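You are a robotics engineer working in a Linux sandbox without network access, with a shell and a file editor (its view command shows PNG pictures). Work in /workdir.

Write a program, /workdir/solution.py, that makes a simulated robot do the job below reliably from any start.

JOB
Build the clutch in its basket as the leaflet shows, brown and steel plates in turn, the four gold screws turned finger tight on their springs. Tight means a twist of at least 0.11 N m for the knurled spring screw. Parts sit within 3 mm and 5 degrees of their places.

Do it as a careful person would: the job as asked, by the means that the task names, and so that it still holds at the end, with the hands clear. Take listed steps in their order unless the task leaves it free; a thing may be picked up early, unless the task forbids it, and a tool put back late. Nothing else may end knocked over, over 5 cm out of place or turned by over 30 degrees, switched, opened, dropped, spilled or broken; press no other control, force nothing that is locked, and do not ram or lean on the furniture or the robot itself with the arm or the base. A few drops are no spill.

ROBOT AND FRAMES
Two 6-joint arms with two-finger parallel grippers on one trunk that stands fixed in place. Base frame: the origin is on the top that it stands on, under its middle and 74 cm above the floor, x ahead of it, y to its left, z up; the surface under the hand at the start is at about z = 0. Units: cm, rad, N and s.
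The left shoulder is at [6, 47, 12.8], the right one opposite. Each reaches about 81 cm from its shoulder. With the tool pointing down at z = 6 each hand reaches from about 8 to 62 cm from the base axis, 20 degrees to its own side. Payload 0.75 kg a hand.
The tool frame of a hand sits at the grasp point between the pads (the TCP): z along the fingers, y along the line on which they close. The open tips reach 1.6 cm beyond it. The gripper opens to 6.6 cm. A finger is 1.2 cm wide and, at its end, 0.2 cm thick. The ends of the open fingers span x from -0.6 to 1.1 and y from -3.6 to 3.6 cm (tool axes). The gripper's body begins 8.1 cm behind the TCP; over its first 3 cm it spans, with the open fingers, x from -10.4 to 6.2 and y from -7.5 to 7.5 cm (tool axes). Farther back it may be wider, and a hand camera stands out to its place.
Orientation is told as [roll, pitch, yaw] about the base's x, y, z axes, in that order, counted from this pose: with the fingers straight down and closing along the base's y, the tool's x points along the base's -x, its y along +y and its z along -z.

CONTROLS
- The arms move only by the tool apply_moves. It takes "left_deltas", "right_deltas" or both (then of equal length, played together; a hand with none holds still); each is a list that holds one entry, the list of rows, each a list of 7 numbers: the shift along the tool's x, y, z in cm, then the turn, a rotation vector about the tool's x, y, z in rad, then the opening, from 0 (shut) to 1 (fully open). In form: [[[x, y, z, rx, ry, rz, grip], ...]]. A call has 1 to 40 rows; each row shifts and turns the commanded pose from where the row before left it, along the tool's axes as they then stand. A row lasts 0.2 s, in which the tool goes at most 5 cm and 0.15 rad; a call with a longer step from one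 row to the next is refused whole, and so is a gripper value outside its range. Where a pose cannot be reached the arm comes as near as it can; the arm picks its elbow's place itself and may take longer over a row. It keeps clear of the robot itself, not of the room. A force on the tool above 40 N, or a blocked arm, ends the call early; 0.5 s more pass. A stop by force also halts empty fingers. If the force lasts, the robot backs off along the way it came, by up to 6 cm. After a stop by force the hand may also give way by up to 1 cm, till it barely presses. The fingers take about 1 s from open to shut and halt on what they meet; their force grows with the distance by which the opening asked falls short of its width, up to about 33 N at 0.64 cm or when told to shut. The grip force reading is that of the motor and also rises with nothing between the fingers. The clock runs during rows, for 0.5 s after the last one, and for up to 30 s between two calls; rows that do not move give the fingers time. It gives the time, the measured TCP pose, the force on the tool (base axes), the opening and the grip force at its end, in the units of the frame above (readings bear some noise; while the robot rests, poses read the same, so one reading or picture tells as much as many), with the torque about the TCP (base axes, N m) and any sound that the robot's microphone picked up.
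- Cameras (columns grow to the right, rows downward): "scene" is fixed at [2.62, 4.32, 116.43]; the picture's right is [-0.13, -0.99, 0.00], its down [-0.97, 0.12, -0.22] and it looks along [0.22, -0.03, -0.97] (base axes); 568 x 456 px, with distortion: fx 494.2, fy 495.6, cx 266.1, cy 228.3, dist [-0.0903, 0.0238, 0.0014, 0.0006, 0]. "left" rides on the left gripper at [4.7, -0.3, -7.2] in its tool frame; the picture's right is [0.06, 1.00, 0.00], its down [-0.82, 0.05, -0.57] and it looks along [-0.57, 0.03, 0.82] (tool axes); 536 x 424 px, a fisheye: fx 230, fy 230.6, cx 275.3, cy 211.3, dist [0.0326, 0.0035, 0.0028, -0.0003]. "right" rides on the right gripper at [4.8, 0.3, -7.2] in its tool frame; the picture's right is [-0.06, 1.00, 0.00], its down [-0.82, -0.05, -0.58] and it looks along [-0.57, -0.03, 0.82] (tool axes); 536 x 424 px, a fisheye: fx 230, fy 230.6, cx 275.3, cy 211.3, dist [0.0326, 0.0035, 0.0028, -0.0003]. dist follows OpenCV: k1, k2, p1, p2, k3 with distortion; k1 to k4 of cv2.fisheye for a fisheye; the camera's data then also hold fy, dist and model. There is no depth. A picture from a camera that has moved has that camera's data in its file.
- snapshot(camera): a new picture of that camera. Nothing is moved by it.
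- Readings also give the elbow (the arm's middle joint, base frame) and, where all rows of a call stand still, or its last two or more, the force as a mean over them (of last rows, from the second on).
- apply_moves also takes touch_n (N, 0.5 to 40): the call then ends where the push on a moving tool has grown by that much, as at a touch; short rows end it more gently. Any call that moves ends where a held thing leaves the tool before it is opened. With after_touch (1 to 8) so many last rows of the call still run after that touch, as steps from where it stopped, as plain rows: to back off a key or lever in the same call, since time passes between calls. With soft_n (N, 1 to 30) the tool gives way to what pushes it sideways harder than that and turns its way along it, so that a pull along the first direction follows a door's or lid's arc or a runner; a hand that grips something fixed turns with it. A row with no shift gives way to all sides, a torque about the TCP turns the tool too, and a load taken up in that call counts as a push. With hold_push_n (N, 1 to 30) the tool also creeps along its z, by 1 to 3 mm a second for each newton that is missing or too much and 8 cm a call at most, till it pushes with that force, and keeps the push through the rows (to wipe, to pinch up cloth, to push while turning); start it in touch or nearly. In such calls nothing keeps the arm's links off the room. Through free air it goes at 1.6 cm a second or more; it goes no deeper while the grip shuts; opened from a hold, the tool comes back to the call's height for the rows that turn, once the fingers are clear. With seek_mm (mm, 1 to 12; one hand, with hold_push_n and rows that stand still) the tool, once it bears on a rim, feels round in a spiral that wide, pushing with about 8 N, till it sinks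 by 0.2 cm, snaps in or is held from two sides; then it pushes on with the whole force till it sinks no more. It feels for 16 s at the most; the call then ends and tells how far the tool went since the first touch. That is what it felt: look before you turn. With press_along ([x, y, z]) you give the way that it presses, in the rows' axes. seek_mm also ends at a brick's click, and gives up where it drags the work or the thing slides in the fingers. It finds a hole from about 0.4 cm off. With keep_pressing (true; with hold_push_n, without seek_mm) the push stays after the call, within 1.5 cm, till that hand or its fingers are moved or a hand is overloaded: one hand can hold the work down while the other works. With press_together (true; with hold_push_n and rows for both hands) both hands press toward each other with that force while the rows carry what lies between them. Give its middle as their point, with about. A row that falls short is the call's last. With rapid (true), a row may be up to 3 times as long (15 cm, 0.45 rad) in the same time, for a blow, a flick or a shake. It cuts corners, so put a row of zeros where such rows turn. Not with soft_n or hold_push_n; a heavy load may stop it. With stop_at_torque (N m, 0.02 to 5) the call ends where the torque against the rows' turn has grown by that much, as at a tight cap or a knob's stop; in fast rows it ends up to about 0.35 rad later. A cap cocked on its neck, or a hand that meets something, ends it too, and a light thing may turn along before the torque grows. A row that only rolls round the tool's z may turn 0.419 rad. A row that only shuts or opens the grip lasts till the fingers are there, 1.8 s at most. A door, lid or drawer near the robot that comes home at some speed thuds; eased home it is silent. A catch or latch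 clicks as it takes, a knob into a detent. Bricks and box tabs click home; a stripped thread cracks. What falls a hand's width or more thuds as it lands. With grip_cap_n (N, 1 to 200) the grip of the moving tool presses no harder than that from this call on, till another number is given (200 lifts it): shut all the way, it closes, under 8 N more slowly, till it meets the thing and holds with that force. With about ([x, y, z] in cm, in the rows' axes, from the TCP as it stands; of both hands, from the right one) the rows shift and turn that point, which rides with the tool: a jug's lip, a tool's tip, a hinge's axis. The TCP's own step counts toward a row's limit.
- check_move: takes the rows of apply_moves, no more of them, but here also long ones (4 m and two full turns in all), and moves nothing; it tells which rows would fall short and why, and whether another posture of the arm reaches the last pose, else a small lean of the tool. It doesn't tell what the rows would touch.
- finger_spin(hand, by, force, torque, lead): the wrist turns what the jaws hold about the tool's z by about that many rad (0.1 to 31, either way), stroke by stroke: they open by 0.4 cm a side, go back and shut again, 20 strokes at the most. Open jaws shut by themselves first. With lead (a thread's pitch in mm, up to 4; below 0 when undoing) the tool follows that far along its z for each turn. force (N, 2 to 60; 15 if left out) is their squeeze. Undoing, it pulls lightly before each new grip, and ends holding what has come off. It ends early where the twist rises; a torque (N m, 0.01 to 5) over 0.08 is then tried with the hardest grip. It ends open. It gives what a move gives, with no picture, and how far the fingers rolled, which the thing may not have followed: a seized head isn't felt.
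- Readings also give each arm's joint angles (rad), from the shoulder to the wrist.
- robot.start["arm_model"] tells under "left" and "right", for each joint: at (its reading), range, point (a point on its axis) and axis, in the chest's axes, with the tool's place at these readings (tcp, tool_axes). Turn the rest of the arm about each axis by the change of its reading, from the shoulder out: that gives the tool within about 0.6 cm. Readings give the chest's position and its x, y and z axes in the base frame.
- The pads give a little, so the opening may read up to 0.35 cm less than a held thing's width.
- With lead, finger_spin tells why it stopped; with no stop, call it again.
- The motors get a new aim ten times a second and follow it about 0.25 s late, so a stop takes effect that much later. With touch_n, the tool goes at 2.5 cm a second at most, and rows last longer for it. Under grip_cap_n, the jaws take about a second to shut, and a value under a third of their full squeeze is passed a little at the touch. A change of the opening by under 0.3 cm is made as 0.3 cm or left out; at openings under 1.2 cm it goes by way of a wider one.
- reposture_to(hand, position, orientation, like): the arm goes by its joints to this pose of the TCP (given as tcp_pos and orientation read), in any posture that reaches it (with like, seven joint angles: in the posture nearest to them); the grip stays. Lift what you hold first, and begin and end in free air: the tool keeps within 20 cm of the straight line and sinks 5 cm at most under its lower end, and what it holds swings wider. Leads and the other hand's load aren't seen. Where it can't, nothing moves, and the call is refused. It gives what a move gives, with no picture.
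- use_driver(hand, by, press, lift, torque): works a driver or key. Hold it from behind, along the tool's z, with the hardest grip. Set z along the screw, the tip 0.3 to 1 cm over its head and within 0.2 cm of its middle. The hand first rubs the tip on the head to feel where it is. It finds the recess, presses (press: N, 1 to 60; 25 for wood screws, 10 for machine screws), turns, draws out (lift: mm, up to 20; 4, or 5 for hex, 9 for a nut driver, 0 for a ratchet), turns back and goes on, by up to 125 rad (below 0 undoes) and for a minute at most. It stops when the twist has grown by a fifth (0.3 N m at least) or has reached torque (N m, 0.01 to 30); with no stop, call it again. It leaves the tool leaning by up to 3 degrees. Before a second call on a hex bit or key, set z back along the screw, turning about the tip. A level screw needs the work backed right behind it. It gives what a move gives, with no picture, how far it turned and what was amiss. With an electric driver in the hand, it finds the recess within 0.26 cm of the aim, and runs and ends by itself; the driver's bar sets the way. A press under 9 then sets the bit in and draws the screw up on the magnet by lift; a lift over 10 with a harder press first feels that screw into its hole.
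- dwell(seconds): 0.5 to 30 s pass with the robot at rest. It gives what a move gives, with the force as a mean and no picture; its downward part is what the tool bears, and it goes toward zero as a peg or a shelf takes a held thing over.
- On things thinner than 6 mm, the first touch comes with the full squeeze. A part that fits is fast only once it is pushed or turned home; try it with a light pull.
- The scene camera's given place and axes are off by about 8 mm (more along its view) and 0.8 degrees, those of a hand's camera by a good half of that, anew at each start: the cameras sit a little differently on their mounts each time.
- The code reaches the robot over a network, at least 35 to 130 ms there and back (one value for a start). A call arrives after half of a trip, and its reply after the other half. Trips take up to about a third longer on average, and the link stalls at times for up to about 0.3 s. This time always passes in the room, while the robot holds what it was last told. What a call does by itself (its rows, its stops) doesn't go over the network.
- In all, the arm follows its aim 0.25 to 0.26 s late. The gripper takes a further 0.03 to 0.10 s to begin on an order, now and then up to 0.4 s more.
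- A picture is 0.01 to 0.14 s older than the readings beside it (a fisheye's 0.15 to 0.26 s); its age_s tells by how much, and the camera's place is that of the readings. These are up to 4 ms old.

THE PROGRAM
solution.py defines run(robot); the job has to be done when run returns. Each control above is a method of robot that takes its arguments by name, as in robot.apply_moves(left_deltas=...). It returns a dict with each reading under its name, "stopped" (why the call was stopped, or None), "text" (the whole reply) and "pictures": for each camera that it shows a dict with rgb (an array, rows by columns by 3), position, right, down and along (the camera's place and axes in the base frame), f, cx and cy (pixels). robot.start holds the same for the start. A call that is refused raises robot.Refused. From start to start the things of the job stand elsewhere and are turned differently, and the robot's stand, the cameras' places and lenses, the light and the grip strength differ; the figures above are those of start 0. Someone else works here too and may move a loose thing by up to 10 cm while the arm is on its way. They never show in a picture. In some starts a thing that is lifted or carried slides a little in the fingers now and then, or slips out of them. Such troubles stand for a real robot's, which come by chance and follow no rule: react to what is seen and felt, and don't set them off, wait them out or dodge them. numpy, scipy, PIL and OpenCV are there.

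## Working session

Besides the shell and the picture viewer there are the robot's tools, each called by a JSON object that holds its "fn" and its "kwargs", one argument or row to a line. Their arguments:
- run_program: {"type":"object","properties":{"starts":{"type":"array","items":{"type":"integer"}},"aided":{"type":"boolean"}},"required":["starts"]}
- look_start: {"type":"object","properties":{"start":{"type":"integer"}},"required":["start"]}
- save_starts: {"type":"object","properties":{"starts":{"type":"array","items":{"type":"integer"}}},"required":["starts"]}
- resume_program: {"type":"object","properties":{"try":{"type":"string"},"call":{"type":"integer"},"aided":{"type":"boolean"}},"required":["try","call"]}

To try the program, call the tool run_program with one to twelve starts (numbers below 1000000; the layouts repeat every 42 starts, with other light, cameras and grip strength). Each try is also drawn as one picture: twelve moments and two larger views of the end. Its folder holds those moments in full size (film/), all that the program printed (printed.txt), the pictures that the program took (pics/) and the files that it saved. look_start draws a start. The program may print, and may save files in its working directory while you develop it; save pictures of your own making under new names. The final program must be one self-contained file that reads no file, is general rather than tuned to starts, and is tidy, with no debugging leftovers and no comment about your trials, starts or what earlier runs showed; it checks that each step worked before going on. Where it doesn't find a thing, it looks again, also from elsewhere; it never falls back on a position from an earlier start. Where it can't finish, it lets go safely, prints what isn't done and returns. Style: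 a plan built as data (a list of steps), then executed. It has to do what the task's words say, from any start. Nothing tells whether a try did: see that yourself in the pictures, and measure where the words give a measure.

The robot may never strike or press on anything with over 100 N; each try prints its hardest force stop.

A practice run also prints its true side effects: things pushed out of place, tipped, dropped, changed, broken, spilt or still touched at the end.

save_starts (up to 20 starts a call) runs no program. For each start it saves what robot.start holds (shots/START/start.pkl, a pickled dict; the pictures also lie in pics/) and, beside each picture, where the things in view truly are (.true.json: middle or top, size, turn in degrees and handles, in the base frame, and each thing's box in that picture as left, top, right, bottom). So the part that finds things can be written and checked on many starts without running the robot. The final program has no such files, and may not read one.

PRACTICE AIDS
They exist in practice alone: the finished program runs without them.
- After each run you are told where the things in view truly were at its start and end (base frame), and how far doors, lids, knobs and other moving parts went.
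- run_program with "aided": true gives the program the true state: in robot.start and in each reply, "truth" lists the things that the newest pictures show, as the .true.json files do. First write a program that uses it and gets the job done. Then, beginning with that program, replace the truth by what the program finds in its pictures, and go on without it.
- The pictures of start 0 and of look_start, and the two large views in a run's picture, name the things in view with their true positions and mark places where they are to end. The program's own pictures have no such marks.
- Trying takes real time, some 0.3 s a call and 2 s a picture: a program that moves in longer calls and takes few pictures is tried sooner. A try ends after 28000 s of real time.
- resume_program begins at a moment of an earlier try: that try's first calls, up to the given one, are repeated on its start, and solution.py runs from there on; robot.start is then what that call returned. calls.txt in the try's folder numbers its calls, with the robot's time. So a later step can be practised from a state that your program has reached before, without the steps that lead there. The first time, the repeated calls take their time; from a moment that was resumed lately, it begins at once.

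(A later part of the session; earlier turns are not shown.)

```bash
cd /workdir; cat src/55_lookout.py src/60_planning.py
```

```text
# ---------------------------------------------------------------- looking about

class Lookout(Rig):
    """Finds out where the arms truly are and what lies where."""

    def __init__(self, robot, parts):
        super().__init__(robot, parts)
        self.setbacks = 0

    def noise(self):
        """Added to costs, so that after a setback another way is tried."""
        return 0.7 * min(self.setbacks, 4) * self.dice.random()

    def use(self, arm):
        self.park(self.other(arm))

    def free_postures(self, arm, poses, room):
        postures = [arm.solve(pose) for pose in poses if arm.strain(pose) < 2.5]
        return [angles for angles, gap in zip(postures, self.room_at(arm, postures)) if gap > room] if postures else []

    def look_from(self, arm, angles):
        self.travel(arm, arm.tool_at(angles))
        return arm.look()

    def first_views(self):
        yield [arm.view_from(self.robot.start["pictures"][arm.side]) for arm in self.arms]
        for arm in self.arms:
            self.use(arm)
            for place in lattice((32, 24), np.sign(arm.shoulder[1]) * np.array([0, -10, 12]), [0]).reshape(-1, 3):
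                poses = [arm.look_pose(place, arm.bearing(place), slant, 34) for slant in (0.3, 0.5, 0.7)]
                yield [self.look_from(arm, angles) for angles in self.free_postures(arm, poses, 2)[:1]]

    def find_the_clutch(self):
        self.world.keep_out(11, 48)
        for views in self.first_views():
            fits = [fit for view in views for fit in find_clutch(view)]
            if fits:
                pose = max(fits, key=lambda fit: fit.support).pose
                self.world.clutch = Thing(CLUTCH, shift(*pose[:2, 3], 0) @ yawed(heading(pose)))
                self.world.keep_out(8, pose[0, 3] + 20)
                return
        raise Trouble("the clutch basket is nowhere to be seen")

    def calibrate(self, arm, clutch_known):
        """Look at the clutch from all sides, and learn the arm's errors from where it appears."""
        clutch = self.world.clutch
        middle = carry(clutch.pose, 3 * Z)
        poses = [arm.look_pose(middle, arm.bearing(middle) + turn, slant, distance, aside) for slant in (0.2, 0.45, 0, 0.75, -0.3)
                 for turn in both_ways(0.8, 1.6, 2.5) for distance in (28, 24) for aside in both_ways(0.3)]
        postures = self.free_postures(arm, poses, 4.5)
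        views, sightings = [], []
        for angles in varied(postures, 8) + varied(postures[1::2], 8):
            view = self.look_from(arm, angles)
            fit = fit_clutch_roughly(view, clutch.pose)
            if fit.support > 0.68 and fit.count > 200 and abs(difference(clutch.pose, fit.pose)[5]) < 0.4:
                views.append(view)
                sightings.append(Sighting.of(view, fit))
                clutch.pose, misfit = calibrate(arm, sightings, clutch.pose, clutch_known)
                if len(sightings) >= 8 and misfit < 1.5:
                    break
        else:
            if len(sightings) < 5 or misfit > 3:
                raise Trouble(f"the {arm.side} camera does not show the clutch well enough")
        for view in views:
            view.tool, view.pose = arm.tool_at(view.angles), arm.tool_at(view.angles) @ arm.mount
        arm.white = white_balance(views, clutch)
        if not clutch_known:
            clutch.pose = max((clutch.pose, clutch.pose @ yawed(np.pi / 2)),
                              key=lambda pose: fit_edges(views, outline_of(CLUTCH), pose, [0.1] * 3 + [0.005] * 3, (2, 1.5)).support)

    def survey(self, arm):
        """Pictures that show the arm's part of the table, each place from several sides."""
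        cells = lattice(np.arange(1, 72, 3), np.arange(-63, 64, 3), [1]).reshape(-1, 3)
        own, foreign = (np.hypot(*(cells - each.shoulder)[:, :2].T) for each in (arm, self.other(arm)))
        cells = cells[(own > 11) & (own < 70) & (own < foreign + 8)]
        inward = -np.sign(arm.shoulder[1])
        poses = [frame(hand_axes(inward * bearing + turn, slant), arm.shoulder * [1, 1, 0] + rot(inward * bearing * Z) @ [reach, 0, height])
                 for bearing in np.arange(-0.7, 1.5, 0.3) for reach, height in ((18, 22), (28, 22), (38, 22), (47, 19), (42, 32))
                 for turn in both_ways(0.9, 1.8) for slant in (0.15, 0.5)]
        postures = self.free_postures(arm, poses, 3)
        eye, worth = arm.look(), []
        for angles in postures:
            eye.tool, eye.pose = arm.tool_at(angles), arm.tool_at(angles) @ arm.mount
            distance = np.linalg.norm(cells - eye.eye, axis=1)
            worth.append(eye.sees(cells) * ramp(distance, 52, 32) * ramp(eye.eye[2] / distance, 0.45, 0.7))
        lack, chosen = np.full(len(cells), 2.6), []
        while len(chosen) < 11:
            gains = np.minimum(worth, lack) @ lack
            gains[chosen] = 0
            if gains.max() < 0.04 * len(cells):
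                break
            chosen.append(int(gains.argmax()))
            lack = np.maximum(lack - worth[chosen[-1]], 0)
        return [self.look_from(arm, angles) for angles in varied([postures[k] for k in chosen], len(chosen))]

    def close_views(self, thing, arm=None, count=2, distance=None):
        """Pictures of a thing from close by and from different sides."""
        arm = arm or min(self.arms, key=lambda arm: arm.range_to(thing.core))
        self.use(arm)
        near = distance or (17 if isinstance(thing.shape, SmallPart) else 23)
        options = []
        for turn, slant, farther in lattice(np.linspace(-np.pi, np.pi, 12, endpoint=False), (0.15, 0.4, 0.65, 0.9), (0, 4, 9)).reshape(-1, 3):
            pose = arm.look_pose(thing.core, arm.bearing(thing.core) + turn, slant, near + farther)
            cost = arm.strain(pose) + 0.2 * farther + 2 * abs(slant - 0.4) + 0.2 * abs(turn) + self.noise()
            if np.isfinite(cost):
                options.append((cost, arm.solve(pose), (pose @ arm.mount)[:3, 3]))
        rooms = self.room_at(arm, [angles for _, angles, _ in options]) if options else []
        options = [(cost + 6 * np.mean(~unhidden(eye, thing.rims, self.world.besides(thing))), angles, unit(eye - thing.core))
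                   for (cost, angles, eye), room in zip(options, rooms) if room > 2.5]
        views = []
        while options and len(views) < count:
            _, angles, side = min(options, key=lambda option: option[0])
            views.append(self.look_from(arm, angles))
            options = [(cost + 12 * max(0, 0.6 - np.linalg.norm(other - side)), later, other) for cost, later, other in options if later is not angles]
        if not views:
            raise Trouble(f"the {thing.shape.name} cannot be looked at")
        return views

    def note_parts(self, views, low, high, parts):
        """Add to the loose things those missing parts that the pictures show."""
        world = self.world
        charts = [Chart(views, low, high, z) for z in (1.3, 0.3, 2.2)]
        for part in parts:
            world.loose += find_parts(views, part, charts, world.things, world.missing(part), world.mirages[part])

    def look_over(self):
        """Calibrate both arms and find everything on the table."""
        world, views = self.world, []
        self.find_the_clutch()
        for rank, arm in enumerate(sorted(self.arms, key=lambda arm: arm.range_to(world.clutch.pose[:3, 3]))):
            self.use(arm)
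            self.calibrate(arm, rank > 0)
            views += self.survey(arm)
        for shape, z in ((LEAFLET, 0.3), (REST, 1.3), (RACK, 2.2)):
            world.fixtures += find_fixtures(views, shape, Chart(views, *TABLE, z), world.standing)
        if any(thing.shape is LEAFLET for thing in world.fixtures):
            world.forbidden.pop()
        self.note_parts(views, *TABLE, PARTS)

    def search(self, part):
        """Look the whole table over again for a part."""
        views = []
        for arm in self.arms:
            self.use(arm)
            views += self.survey(arm)
        self.note_parts(views, *TABLE, [part])
        self.world.mirages[part].clear()

    def search_near(self, part, place):
        """Look for a part that has gone from a place."""
        views = self.close_views(Thing(part, frame(at=place * [1, 1, 0])), count=4, distance=30)
        self.note_parts(views, place[:2] - 15, place[:2] + 15, [part])

    def examine(self, thing):
        """Measure a loose thing's pose from close by; tells whether it is still there."""
        others = self.world.besides(thing)
        pose, score = locate(self.close_views(thing), thing.shape, thing.pose, others)
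        if 0.3 < score < 0.72:
            pose, score = locate(self.close_views(Thing(thing.shape, pose), count=4), thing.shape, pose, others)
        if score > 0.55 - 0.03 * self.setbacks and not is_taken(Thing(thing.shape, pose), others):
            thing.pose = pose
            return True
        self.world.loose.remove(thing)
        self.world.mirages[thing.shape].append(frame(at=thing.core))
        self.search_near(thing.shape, thing.core)
        return False
# ---------------------------------------------------------------- choosing grips and routes

APPROACH, LET_GO, HOVER, OVER_ALL = 3.5, 0.7, 0.5, 11.2
STROKE, LAST_STROKE, THREAD, AROUND_HEAD, BEARING_TWIST = 5.2, 1.6, 0.1, 3.0, 0.035


@dataclass(eq=False)
class Insert:
    """Put a part in: its origin's place in the clutch, the height at which it meets its guide, heights to let go at."""
    name: str
    part: Part
    seat: tuple
    entry: float
    releases: tuple
    play: float
    slant: float = 0.95
    slack: float = 0.3

    def at(self, z):
        return shift(*self.seat[:2], z)

    @property
    def over(self):
        return OVER_ALL - self.part.lowest(np.eye(4))


@dataclass(eq=False)
class Tighten:
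    """Turn the screw on a post down to a height, until it takes more than a twist."""
    name: str
    post: tuple
    tight: float
    twist: float

    def at(self, z):
        return shift(*self.post, z)


@dataclass
class Take:
    arm: Arm
    grip: Grip
    pose: np.ndarray
    opening: float


def cheapest(options, surcharge, most=np.inf):
    """Of (cost, choice) pairs, the best once surcharge(choice), a costly (cost, result), is added."""
    best = (np.inf, None)
    for count, (cost, choice) in enumerate(sorted(options, key=lambda option: option[0])):
        if cost + 0.25 >= best[0] or count >= most:
            break
        more, result = surcharge(choice)
        if cost + more < best[0]:
            best = (cost + more, result)
    return best


def slope(tool):
    return np.pi - lean(tool)


def backed(tool, by):
    return tool @ shift(0, 0, -by)


class Planner(Lookout):
    """Each method gives the cost of the best way and that way; the cost is infinite where there is none."""

    def crowding(self, arm, tool, opening, skip=None, on_table=False, wanted=0.6):
        """What it costs that the hand comes near to things; on_table lets the fingers touch the table."""
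        angles = arm.solve(tool)
        if angles is None:
            return np.inf
        balls = (fingers(opening) + HAND_BODY).moved(tool) + Balls.at(arm.linkage.forearm(angles), 5.5).moved(arm.foot)
        gaps = self.world.gaps(balls, skip, floor=-wanted * on_table * (balls.radii == 0)).min(1)
        return np.inf if gaps.min() < wanted / 15 else 3 * np.sum(ramp(gaps, wanted, 0) ** 2)

    def awkwardness(self, arm, tool, steepest=1.0):
        return arm.strain(tool) + 2 * slope(tool) ** 2 + self.noise() if slope(tool) < steepest else np.inf

    def releasing(self, arm, step, grip_pose, width):
        """The height at which to let the part go."""
        return cheapest([(0.7 * k, z) for k, z in enumerate(step.releases)],
                        lambda z: (self.crowding(arm, self.world.clutch.pose @ step.at(z) @ grip_pose, width + LET_GO), z))

    def placing(self, arm, step, grip_pose, width):
        """The turn of the part in its seat."""
        def tool(turn, z):
            return self.world.clutch.pose @ step.at(z) @ turn @ grip_pose

        def surcharge(turn):
            way_down = arm.strain(tool(turn, step.over)) / 3 + self.crowding(arm, tool(turn, step.entry + 1.5), width)
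            return way_down + (way_down < np.inf and self.releasing(arm, step, turn @ grip_pose, width)[0]), turn

        return cheapest([(self.awkwardness(arm, tool(turn, step.entry), step.slant), turn) for turn in step.part.symmetries], surcharge)

    def taking(self, thing, onward):
        """How to pick a thing up; onward(arm, grip) is the cost of what is to follow."""
        onward = cache(onward)

        def surcharge(take):
            tool = thing.pose @ take.pose

            def nearness(opening):
                costs = (self.crowding(take.arm, backed(tool, back), opening, thing, take.grip.on_table) / (1 + back) for back in (0, 1.2, APPROACH))
                return sum(costs), replace(take, opening=opening)

            if take.grip.on_table and carry(tool, TIP)[2] > 0.25:
                return np.inf, None
            cost, best = cheapest([(cost, take.grip.width + gap) for cost, gap in ((0, 1.6), (0.8, 1.0), (3, 0.6))], nearness)
            return (cost + onward(take.arm, take.grip) if best else cost), best

        arms = [arm for arm in self.arms if arm.range_to(thing.core) < 80]
        takes = [Take(arm, grip, turn @ grip.pose, 0) for arm in arms for grip in thing.shape.grips for turn in thing.shape.symmetries]
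        return cheapest([(take.grip.cost + self.awkwardness(take.arm, thing.pose @ take.pose), take) for take in takes], surcharge)

    def final_grips(self, arm, step):
        """The best grips with which an arm can put the part in."""
        grips = sorted((grip for grip in step.part.grips if grip.upper), key=lambda grip: grip.cost)
        costs = ((grip.cost + self.placing(arm, step, grip.pose, grip.width)[0], grip) for grip in grips)
        return sorted(islice((entry for entry in costs if entry[0] < np.inf), 5), key=lambda entry: entry[0])[:2]

    def meeting(self, giver, grip_pose, width, final_grips):
        """Where the giver is to hold out the part, and how the other arm takes it."""
        taker, holding = self.other(giver), (fingers(width + 1) + HAND_BODY).moved(grip_pose)
        takes = []
        for (cost, grip), turn in product(final_grips, np.arange(8) * np.pi / 4):
            pose = yawed(turn + np.arctan2(-grip_pose[0, 1], grip_pose[1, 1])) @ grip.pose
            hand = fingers(grip.width + 1.8) + HAND_BODY
            gap = min(np.min(holding.distance(hand.moved(backed(pose, back)).centres) - hand.radii) for back in (0, 2))
            if gap > 0.3:
                takes.append((cost + 2 * ramp(gap, 1.0, 0.3), Take(taker, grip, pose, grip.width + 1.8)))

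        def room(arm, tool, opening):
            return self.crowding(arm, tool, opening, wanted=6) + self.crowding(arm, backed(tool, 6), opening, wanted=6)

        def surcharge(pose):
            cost, take = cheapest([(cost + taker.strain(pose @ take.pose), take) for cost, take in takes],
                                  lambda take: (room(taker, pose @ take.pose, take.opening), take), 3)
            return cost + room(giver, pose @ grip_pose, width) if take else cost, (pose, take)

        toward = np.sign(taker.shoulder[1]) * np.pi / 2
        turns = [rot((toward + turn) * Z) @ rot((np.pi / 2 - rise) * Y) @ rot(roll * Z)
                 for turn in both_ways(0.4, 0.8) for rise in (0, 0.5, 1.0) for roll in np.arange(8) * np.pi / 4] if takes else []
        poses = [frame(turn, place) for turn in turns for place in lattice((20, 30, 40), (-10, 0, 10), (17, 24)).reshape(-1, 3)]
        least = min((cost for cost, _ in takes), default=0)
        cost, way = cheapest([(giver.strain(pose @ grip_pose) + 0.06 * pose[2, 3] + (apart(pose, self.world.clutch.pose) < 8) + least + self.noise(), pose)
                              for pose in poses], surcharge, 150)
        return cost - least, way

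    def direct(self, step, thing):
        return self.taking(thing, lambda arm, grip: self.placing(arm, step, grip.pose, grip.width)[0] if grip.upper else np.inf)

    def hand_to_hand(self, step, thing):
        if not isinstance(thing.shape, SmallPart):
            return np.inf, None
        final_grips = {arm: self.final_grips(self.other(arm), step) for arm in self.arms}
        onward = {arm: min((cost for cost, _ in grips), default=np.inf) for arm, grips in final_grips.items()}
        return self.taking(thing, lambda arm, grip: np.inf if grip.upper else onward[arm])

    def layings(self, arm, part, grip_pose, width, skip=None):
        """Free places on the table for a held part, the handiest for both arms first."""
        spots = lattice(np.arange(9, 54, 3), np.arange(-42, 43, 3), [0.8]).reshape(-1, 3)
        free = self.world.gaps(Balls.at(spots, part.solids[0].radius + 2), skip)[1:].min(0)
        options = []
        for rank, stance in enumerate(part.stances):
            posture = min((frame(rot(stance * Y)) @ turn for turn in part.symmetries), key=lambda posture: slope(posture @ grip_pose))
            posture = frame(at=-carry(posture, part.core) * [1, 1, 0] - part.lowest(posture) * Z) @ posture
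            if slope(posture @ grip_pose) < 0.95:
                options += [(0.15 * max(each.range_to(spot) for each in self.arms) + 3 * rank + ramp(room, 2, 0) + self.noise(), spot, posture)
                            for spot, room in zip(spots, free) if room > 0]
        used = []
        for _, spot, posture in sorted(options, key=lambda option: option[0]):
            if all(np.linalg.norm(spot - earlier) > 5 for earlier in used):
                poses = [shift(*spot[:2], 0) @ yawed(turn) @ posture for turn in np.arange(12) * np.pi / 6]
                cost, pose = cheapest([(self.awkwardness(arm, pose @ grip_pose), pose) for pose in poses], lambda pose: (
                    sum(self.crowding(arm, backed(shift(0, 0, 0.2) @ pose @ grip_pose, back), width + 1.4, skip, True, 1.5) for back in (0, APPROACH)), pose))
                if cost < 8:
                    used.append(spot)
                    yield pose

    def laying(self, arm, step, grip_pose, width, skip=None):
        """A place on the table from which the part can go on to its seat."""
        for pose in islice(self.layings(arm, step.part, grip_pose, width, skip), 6):
            thing = Thing(step.part, pose)
            if self.direct(step, thing)[0] < 16 or self.hand_to_hand(step, thing)[0] < 16:
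                return pose
        return None

    def by_the_table(self, step, thing):
        return self.taking(thing, lambda arm, grip: np.inf if self.laying(arm, step, grip.pose, grip.width, thing) is None else 0.0)

    def route(self, step, thing):
        """The cost, the kind of route and how to pick the thing up."""
        best = (np.inf, None, None)
        for kind, toll in ((self.direct, 0), (self.hand_to_hand, 8), (self.by_the_table, 14)):
            if toll + 2 < best[0]:
                cost, take = kind(step, thing)
                best = min(best, (cost + toll, kind, take), key=lambda way: way[0])
        return best
```

```bash
cd /workdir; cat src/70_skills.py src/80_building.py src/90_plan.py
```

```text
# ---------------------------------------------------------------- handling the parts

class Handler(Planner):
    """Takes parts up, passes them on and lays them down."""

    def spot(self, arm, thing, doubt):
        """Bring a thing's pose up to date from the hand that is about to take it."""
        view = arm.look()
        fit = refit(view, thing, self.world.besides(thing), frame(at=thing.core), doubt, (12, 8, 5, 3, 2, 1.5))
        if fit.support + 2 * shadow_score([view], thing.shape, fit.pose) < 1.2:
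            raise Trouble(f"the {thing.shape.name} is not where it was")
        thing.pose = fit.pose

    def grasp(self, thing, take):
        arm, part = take.arm, thing.shape
        goal = shift(0, 0, 0.15 * take.grip.on_table) @ thing.pose @ take.pose
        arm.move(backed(goal, 0.8), 0.15, 2, 1.2)
        arm.move(goal, 0.1, 4, 0.6, height=1)
        if take.grip.on_table:
            arm.press(3)
        arm.shut(part.squeeze)
        if abs(arm.opening + 0.12 - take.grip.width) > 0.2:
            arm.set_opening(take.opening)
            raise Trouble(f"the fingers missed the {part.name}")
        held = inverse(arm.tool) @ thing.pose
        arm.load, arm.attempts = thing, 0
        arm.held = arm.grasped = shift(0, -carry(held @ take.pose, PAD)[1], 0) @ held

    def check_hold(self, arm, view):
        """Measure how the part sits in the fingers, where it may have slid or swung."""
        part = arm.load.shape
        if arm.opening < 0.15:
            raise Trouble(f"the {part.name} slipped out of the fingers")
        fit = fit_held(view, part, arm.grasped, 1, 1)
        if fit.support < part.clear_support:
            fit = max(fit, fit_held(view, part, arm.grasped, 4, 8), key=lambda other: other.support - 0.06 * (other is not fit))
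        if fit.support < 0.4:
            raise Trouble(f"the {part.name} is not to be seen in the fingers")
        arm.held = inverse(arm.tool) @ fit.pose
        if np.abs(carry(arm.held, part.hull.centres) - carry(arm.grasped, part.hull.centres)).max() > 0.18:
            arm.grasped = arm.held

    def pick(self, thing, take):
        arm = take.arm
        self.use(arm)
        arm.set_opening(take.opening)
        self.travel(arm, backed(thing.pose @ take.pose, APPROACH))
        self.spot(arm, thing, [0.4, 0.4, 0.12, 0.02, 0.02, 0.05])
        self.grasp(thing, take)
        self.world.loose.remove(thing)
        self.rise(arm, 4)
        self.check_hold(arm, arm.look())

    def hand_over(self, giver, pose, take):
        thing, taker = giver.load, take.arm
        self.travel(giver, pose @ inverse(giver.held))
        self.check_hold(giver, giver.look())
        thing.pose = giver.tool @ giver.held
        taker.set_opening(take.opening)
        self.travel(taker, backed(thing.pose @ take.pose, 6))
        for back, doubt in ((3, 0.4), (1, 0.2)):
            taker.move(backed(thing.pose @ take.pose, back), 0.2, 2)
            self.spot(taker, thing, [doubt] * 3 + [0.02] * 3)
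        self.grasp(thing, take)
        giver.let_go(1.6)
        giver.move(backed(giver.tool, 6), 1, 1, 1.5)
        self.use(taker)
        self.check_hold(taker, taker.look())

    def put_down(self, arm, pose):
        thing = arm.load
        self.use(arm)
        self.travel(arm, backed(pose @ inverse(arm.held), APPROACH))
        self.check_hold(arm, arm.look())
        for height in (0.9, 0.1):
            arm.move(shift(0, 0, height) @ pose @ inverse(arm.held), 0.1, 3, 0.8, height=1)
        thing.pose = pose
        arm.let_go(1.4)
        self.world.loose.append(thing)
        arm.move(backed(arm.tool, APPROACH), 1, 1, 1.2)

    def riders(self, thing):
        """The small parts that would be knocked if a plate were lifted."""
        sweep = lattice([0], [0], np.arange(0.5, 4, 0.2)).reshape(-1, 1, 3)
        return [other for other in self.world.loose if isinstance(thing.shape, Plate) and isinstance(other.shape, SmallPart)
                and thing.distance(other.rims - sweep).min() < 0.12]


class Fitter(Handler):
    """Puts the parts into the clutch."""

    def __init__(self, robot, parts):
        super().__init__(robot, parts)
        self.unchecked, self.lost = None, []

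    def sight_clutch(self, view, *more):
        """The clutch's pose as this camera has it."""
        fit = fit_edges([view], outline_of(CLUTCH, [*self.world.built, *more]), self.world.clutch.pose, [0.3] * 3 + [0.01] * 3, (6, 4, 2, 1.5))
        if fit.support < 0.5:
            raise Trouble("the clutch does not show clearly")
        return fit.pose

    def sight_load(self, arm):
        view = arm.look()
        self.check_hold(arm, view)
        return self.sight_clutch(view, Thing(arm.load.shape, arm.tool @ arm.held))

    def lower(self, arm, step, turn):
        """Line the held part up over its guide and lower it; tells whether it has gone in."""
        def go(z, within, tries):
            return arm.move(clutch @ step.at(z) @ turn @ inverse(arm.held), within, tries, 0.5, carry(arm.held, step.part.leads), 0.4)

        for _ in range(7):
            clutch = self.sight_load(arm)
            if go(step.entry + HOVER, step.play, 0):
                break
            go(step.entry + HOVER, 0.8 * step.play, 6)
        release = self.releasing(arm, step, turn @ inverse(arm.held), arm.opening)[1]
        if release is None:
            raise Trouble(f"the {step.part.name} sits badly in the fingers")
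        if not go(max(release, step.entry - 0.45), 0.14, 2) and release < step.entry - 0.45 or step.part is SCREW:
            arm.press(6, seek_mm=3)
        if (inverse(clutch) @ arm.tool @ arm.held)[2, 3] > step.entry - 0.2 > release + 0.2:
            return False
        if (inverse(clutch) @ arm.tool @ arm.held)[2, 3] > release + 0.2 and step.part is not SCREW:
            go(release, 0.15, 2)
        off = difference(self.sight_load(arm) @ step.at(release) @ turn, arm.tool @ arm.held)
        return np.hypot(*off[:2]) < 0.22 and off[2] < step.slack and np.hypot(*off[3:5]) < 0.12

    def settled(self, view, step, turn):
        """Where the part has come to rest on its way to the seat, in the clutch's frame; None if it is not there."""
        clutch = self.sight_clutch(view, Thing(step.part, self.world.clutch.pose @ step.at(step.seat[2]) @ turn))
        others = [Thing(CLUTCH, clutch)] + [Thing(thing.shape, clutch @ inverse(self.world.clutch.pose) @ thing.pose) for thing in self.world.built]
        fits = [refit(view, thing, others, frame(at=thing.core), [0.08, 0.08, 0.3, 0.04, 0.04, 0.03], (5, 3, 2, 1.5))
                for thing in (Thing(step.part, clutch @ step.at(z) @ turn) for z in np.arange(step.seat[2], step.entry + 0.4, 0.4))]
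        best = max(fits, key=lambda fit: fit.support + 0.08 * (fit is fits[0]))
        return inverse(clutch) @ best.pose if best.support > 0.45 else None

    def insert(self, arm, step, turn):
        self.use(arm)
        self.travel(arm, self.world.clutch.pose @ step.at(step.over) @ turn @ inverse(arm.held))
        for _ in range(3):
            if self.lower(arm, step, turn):
                break
            arm.relax()
            self.rise(arm, step.entry + 1.2 - (arm.tool @ arm.held)[2, 3])
        else:
            raise Trouble(f"the {step.part.name} does not go in")
        self.unchecked = arm, arm.load, turn
        arm.let_go(LET_GO)
        self.rise(arm, 5)

    def confirm(self, step):
        """See that the part which was let go has come to rest in its seat."""
        (arm, thing, turn), world = self.unchecked, self.world
        thing.pose = seat = world.clutch.pose @ step.at(step.seat[2]) @ turn

        def is_home(rest):
            return rest is not None and rest[2, 3] < step.seat[2] + 0.3 and np.sin(lean(rest)) < 0.09

        arm.set_opening(FULL_OPENING)
        rests = [self.settled(arm.look(), step, turn)]
        if not is_home(rests[0]):
            rests += [self.settled(view, step, turn) for view in self.close_views(thing, arm)]
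        self.unchecked = None
        if sum(map(is_home, rests)) > len(rests) / 2:
            return world.built.append(thing)
        seen = [rest for rest in rests if rest is not None]
        if not seen:
            self.lost.append((step.part, carry(seat, step.part.core)))
            raise Trouble(f"the {step.part.name} is not in its place")
        thing.pose = world.clutch.pose @ seen[-1]
        world.loose.append(thing)
        raise Trouble(f"the {step.part.name} has not gone home")


class Tightener(Fitter):
    """Turns the screws, stroke by stroke."""

    @staticmethod
    def has_head(arm):
        return abs(arm.opening + 0.15 - 2 * SCREW.head.radius) < 0.12

    def take_head(self, arm, pose):
        """Shut the fingers on the middle of the screw's head, clear of its flange."""
        for attempt in range(4):
            arm.move(shift(0, 0, 0.08 * attempt) @ pose, 0.13, 5, 0.7, height=0.7)
            arm.set_opening(0, grip_cap_n=SCREW.squeeze)
            if self.has_head(arm) and abs(pose[:3, 0] @ (carry(arm.tool, TIP) - carry(pose, TIP))) < 0.22:
                return
            arm.set_opening(AROUND_HEAD)
        raise Trouble("the fingers miss the screw's head")

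    def stroke(self, arm, pose, by, **options):
        """Take the head, turn it, let go and turn back; gives the angle made, whether it met resistance, and the twist."""
        self.take_head(arm, pose)
        place, began = carry(pose, TIP), arm.angles[5]
        try:
            torque = arm.wind(by, place, **options)
            made, resisted = abs(arm.angles[5] - began), arm.resisted
            if not self.has_head(arm):
                raise Trouble("the screw's head slid out of the fingers")
        finally:
            arm.set_opening(AROUND_HEAD)
        friction = arm.wind(-made, place)
        return made, resisted, torque - friction

    def tighten(self, step):
        """Run a screw down its thread till it bears, then turn on with the hardest grip, the fingers slipping at the end."""
        clutch = self.world.clutch.pose
        screw = min((thing for thing in self.world.built if thing.shape is SCREW), key=lambda thing: apart(thing.pose, clutch @ step.at(0)))

        def over_head(azimuth, tips):
            axes = turn_onto(Z, clutch[:3, 2]) @ hand_axes(azimuth)
            return frame(axes, carry(clutch @ step.at(screw.pose[2, 3]), tips * Z)) @ frame(at=-TIP)

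        arm = min(self.arms, key=lambda arm: arm.strain(over_head(arm.bearing(screw.core), 2.6)) + self.noise())
        middle = arm.solve(over_head(arm.bearing(screw.core), 2.6))
        if middle is None:
            raise Trouble("no hand reaches the screw")
        azimuth = arm.bearing(screw.core) + arm.linkage.roll_sense * middle[5] + STROKE / 2
        self.use(arm)
        arm.set_opening(AROUND_HEAD)
        self.travel(arm, over_head(azimuth, 2.6))
        clutch = self.sight_clutch(arm.look())
        arm.move(over_head(azimuth, 1.9), 0.15, 4, 0.7)

        halts = 0
        for _ in range(14):
            made, resisted, _ = self.stroke(arm, over_head(azimuth, 0.55), STROKE, stop_at_torque=BEARING_TWIST)
            screw.pose[2, 3] = max(step.tight, screw.pose[2, 3] - THREAD * made / (2 * np.pi))
            halts = halts + 1 if resisted else 0
            if halts > (0 if screw.pose[2, 3] < step.tight + 0.7 * THREAD else 2):
                break
        twists = []
        while len(twists) < 5 or (np.mean(sorted(twists)[-3:]) < 1.3 * step.twist and len(twists) < 10):
            twists.append(self.stroke(arm, over_head(azimuth, 0.55), LAST_STROKE)[2])
        self.rise(arm, 4)
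        if not halts and np.mean(sorted(twists)[-3:]) < step.twist:
            raise Trouble("the screw does not get tight")
        screw.pose[2, 3] = step.tight
# ---------------------------------------------------------------- working through the steps

class Builder(Tightener):
    MOST_SETBACKS = 8

    def __init__(self, robot, parts):
        super().__init__(robot, parts)
        self.failures = Counter()

    def fetch(self, step):
        """Pick up a part for the step, or else a part that is in its way."""
        world = self.world
        if not any(thing.shape is step.part for thing in world.loose):
            self.search(step.part)
        things = [thing for thing in world.loose if thing.shape is step.part]
        if not things:
            raise Trouble(f"no {step.part.name} is to be seen")
        thing = min(things, key=lambda thing: apart(thing.pose, world.clutch.pose) + 30 * len(self.riders(thing)) + 15 * self.failures[thing])
        if not self.examine(thing):
            return
        for rider in self.riders(thing):
            if not self.examine(rider):
                return
            if rider in self.riders(thing) and not self.failures[rider]:
                take = self.taking(rider, lambda arm, grip: 0.0 if any(True for _ in self.layings(arm, rider.shape, grip.pose, grip.width)) else np.inf)[1]
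                if take:
                    self.failures[rider] += 1
                    return self.pick(rider, take)
        self.failures[thing] += 1
        take = self.route(step, thing)[2]
        if take is None:
            raise Trouble(f"the {step.part.name} cannot be gripped where it lies")
        self.pick(thing, take)

    def pass_on(self, arm, step):
        """Bring the part in a hand one stage nearer to its seat."""
        part, grip_pose = arm.load.shape, inverse(arm.held)
        if part is step.part:
            cost, turn = self.placing(arm, step, grip_pose, arm.opening)
            if cost < 10 + 4 * self.failures[arm.load] and arm.attempts < 2:
                arm.attempts += 1
                return self.insert(arm, step, turn)
            if isinstance(part, SmallPart) and grip_pose[2, 2] > -0.5:
                way = self.meeting(arm, grip_pose, arm.opening, self.final_grips(self.other(arm), step))[1]
                if way:
                    return self.hand_over(arm, *way)
            pose = self.laying(arm, step, grip_pose, arm.opening)
            if pose is not None:
                return self.put_down(arm, pose)
        self.put_aside(arm)

    def put_aside(self, arm):
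        pose = next(self.layings(arm, arm.load.shape, inverse(arm.held), arm.opening), None)
        if pose is None:
            raise Trouble(f"there is no place for the {arm.load.shape.name}")
        self.put_down(arm, pose)

    def advance(self, step):
        """Do the next thing that the step needs; tells whether it is done."""
        if isinstance(step, Tighten):
            self.tighten(step)
            return True
        if self.unchecked:
            self.confirm(step)
            return True
        laden = [arm for arm in self.arms if arm.load]
        if laden:
            self.pass_on(laden[0], step)
        else:
            self.fetch(step)
        return False

    def recover(self):
        """Get the hands into free air, and find again what they have lost."""
        for arm in self.arms:
            arm.relax()
            if arm.load and arm.opening < 0.15:
                self.lost.append((arm.load.shape, carry(arm.tool, TIP)))
                arm.let_go(2)
            if self.room_at(arm, [arm.angles])[0] < 1.5:
                self.rise(arm, 4)
        while self.lost:
            self.search_near(*self.lost.pop())

    def carry_out(self, step):
        self.setbacks, troubled = 0, False
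        for _ in range(40):
            try:
                if troubled:
                    troubled = False
                    self.recover()
                if self.advance(step):
                    return
            except (Trouble, self.robot.Refused) as trouble:
                self.setbacks, troubled = self.setbacks + 1, True
                print(f"{step.name}: {trouble}")
                if self.setbacks > self.MOST_SETBACKS:
                    break
        raise Trouble(f"gave up on {step.name}")

    def clear_hands(self):
        for arm in self.arms:
            for action in (self.put_aside if arm.load else None, self.park):
                try:
                    if action:
                        action(arm)
                except (Trouble, self.robot.Refused) as trouble:
                    print(f"clearing the {arm.side} hand: {trouble}")
# ---------------------------------------------------------------- the plan

RING_RELEASES = (6.5, 6.9, 7.2)
PLAN = [
    Insert("first brown plate", BROWN, (0, 0, 4.7), BASKET_TOP, RING_RELEASES, 0.1),
    Insert("first steel plate", STEEL, (0, 0, 5.0), BASKET_TOP, RING_RELEASES, 0.1),
    Insert("second brown plate", BROWN, (0, 0, 5.2), BASKET_TOP, RING_RELEASES, 0.1),
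    Insert("second steel plate", STEEL, (0, 0, 5.5), BASKET_TOP, RING_RELEASES, 0.1),
    Insert("third brown plate", BROWN, (0, 0, 5.7), BASKET_TOP, RING_RELEASES, 0.1),
    Insert("lifter", LIFTER, (0, 0, 4.6), SHAFT_TOP, (4.9, 5.2), 0.06),
    Insert("pressure plate", PRESSURE_PLATE, (0, 0, 6.0), POST_TOP, (6.3, 7.0, 7.6), 0.07),
    *(Insert(f"spring {k}", SPRING, (*post, 6.85), POST_TOP, (7.3, 7.8), 0.07) for k, post in enumerate(POSTS, 1)),
    *(step for k, post in enumerate(POSTS, 1) for step in (
        Insert(f"screw {k}", SCREW, (*post, 9.88), POST_TOP + 1.1, (9.88,), 0.06, 0.5, 0.18),
        Tighten(f"tightening screw {k}", post, 9.28, 0.11)))]


def run(robot):
    builder = Builder(robot, [step.part for step in PLAN if isinstance(step, Insert)])
    to_do = list(PLAN)
    try:
        builder.look_over()
        while to_do:
            builder.carry_out(to_do[0])
            to_do.pop(0)
    except (Trouble, robot.Refused) as trouble:
        print(f"Stopped: {trouble}. Not done: {', '.join(step.name for step in to_do)}.")
    finally:
        builder.clear_hands()
```

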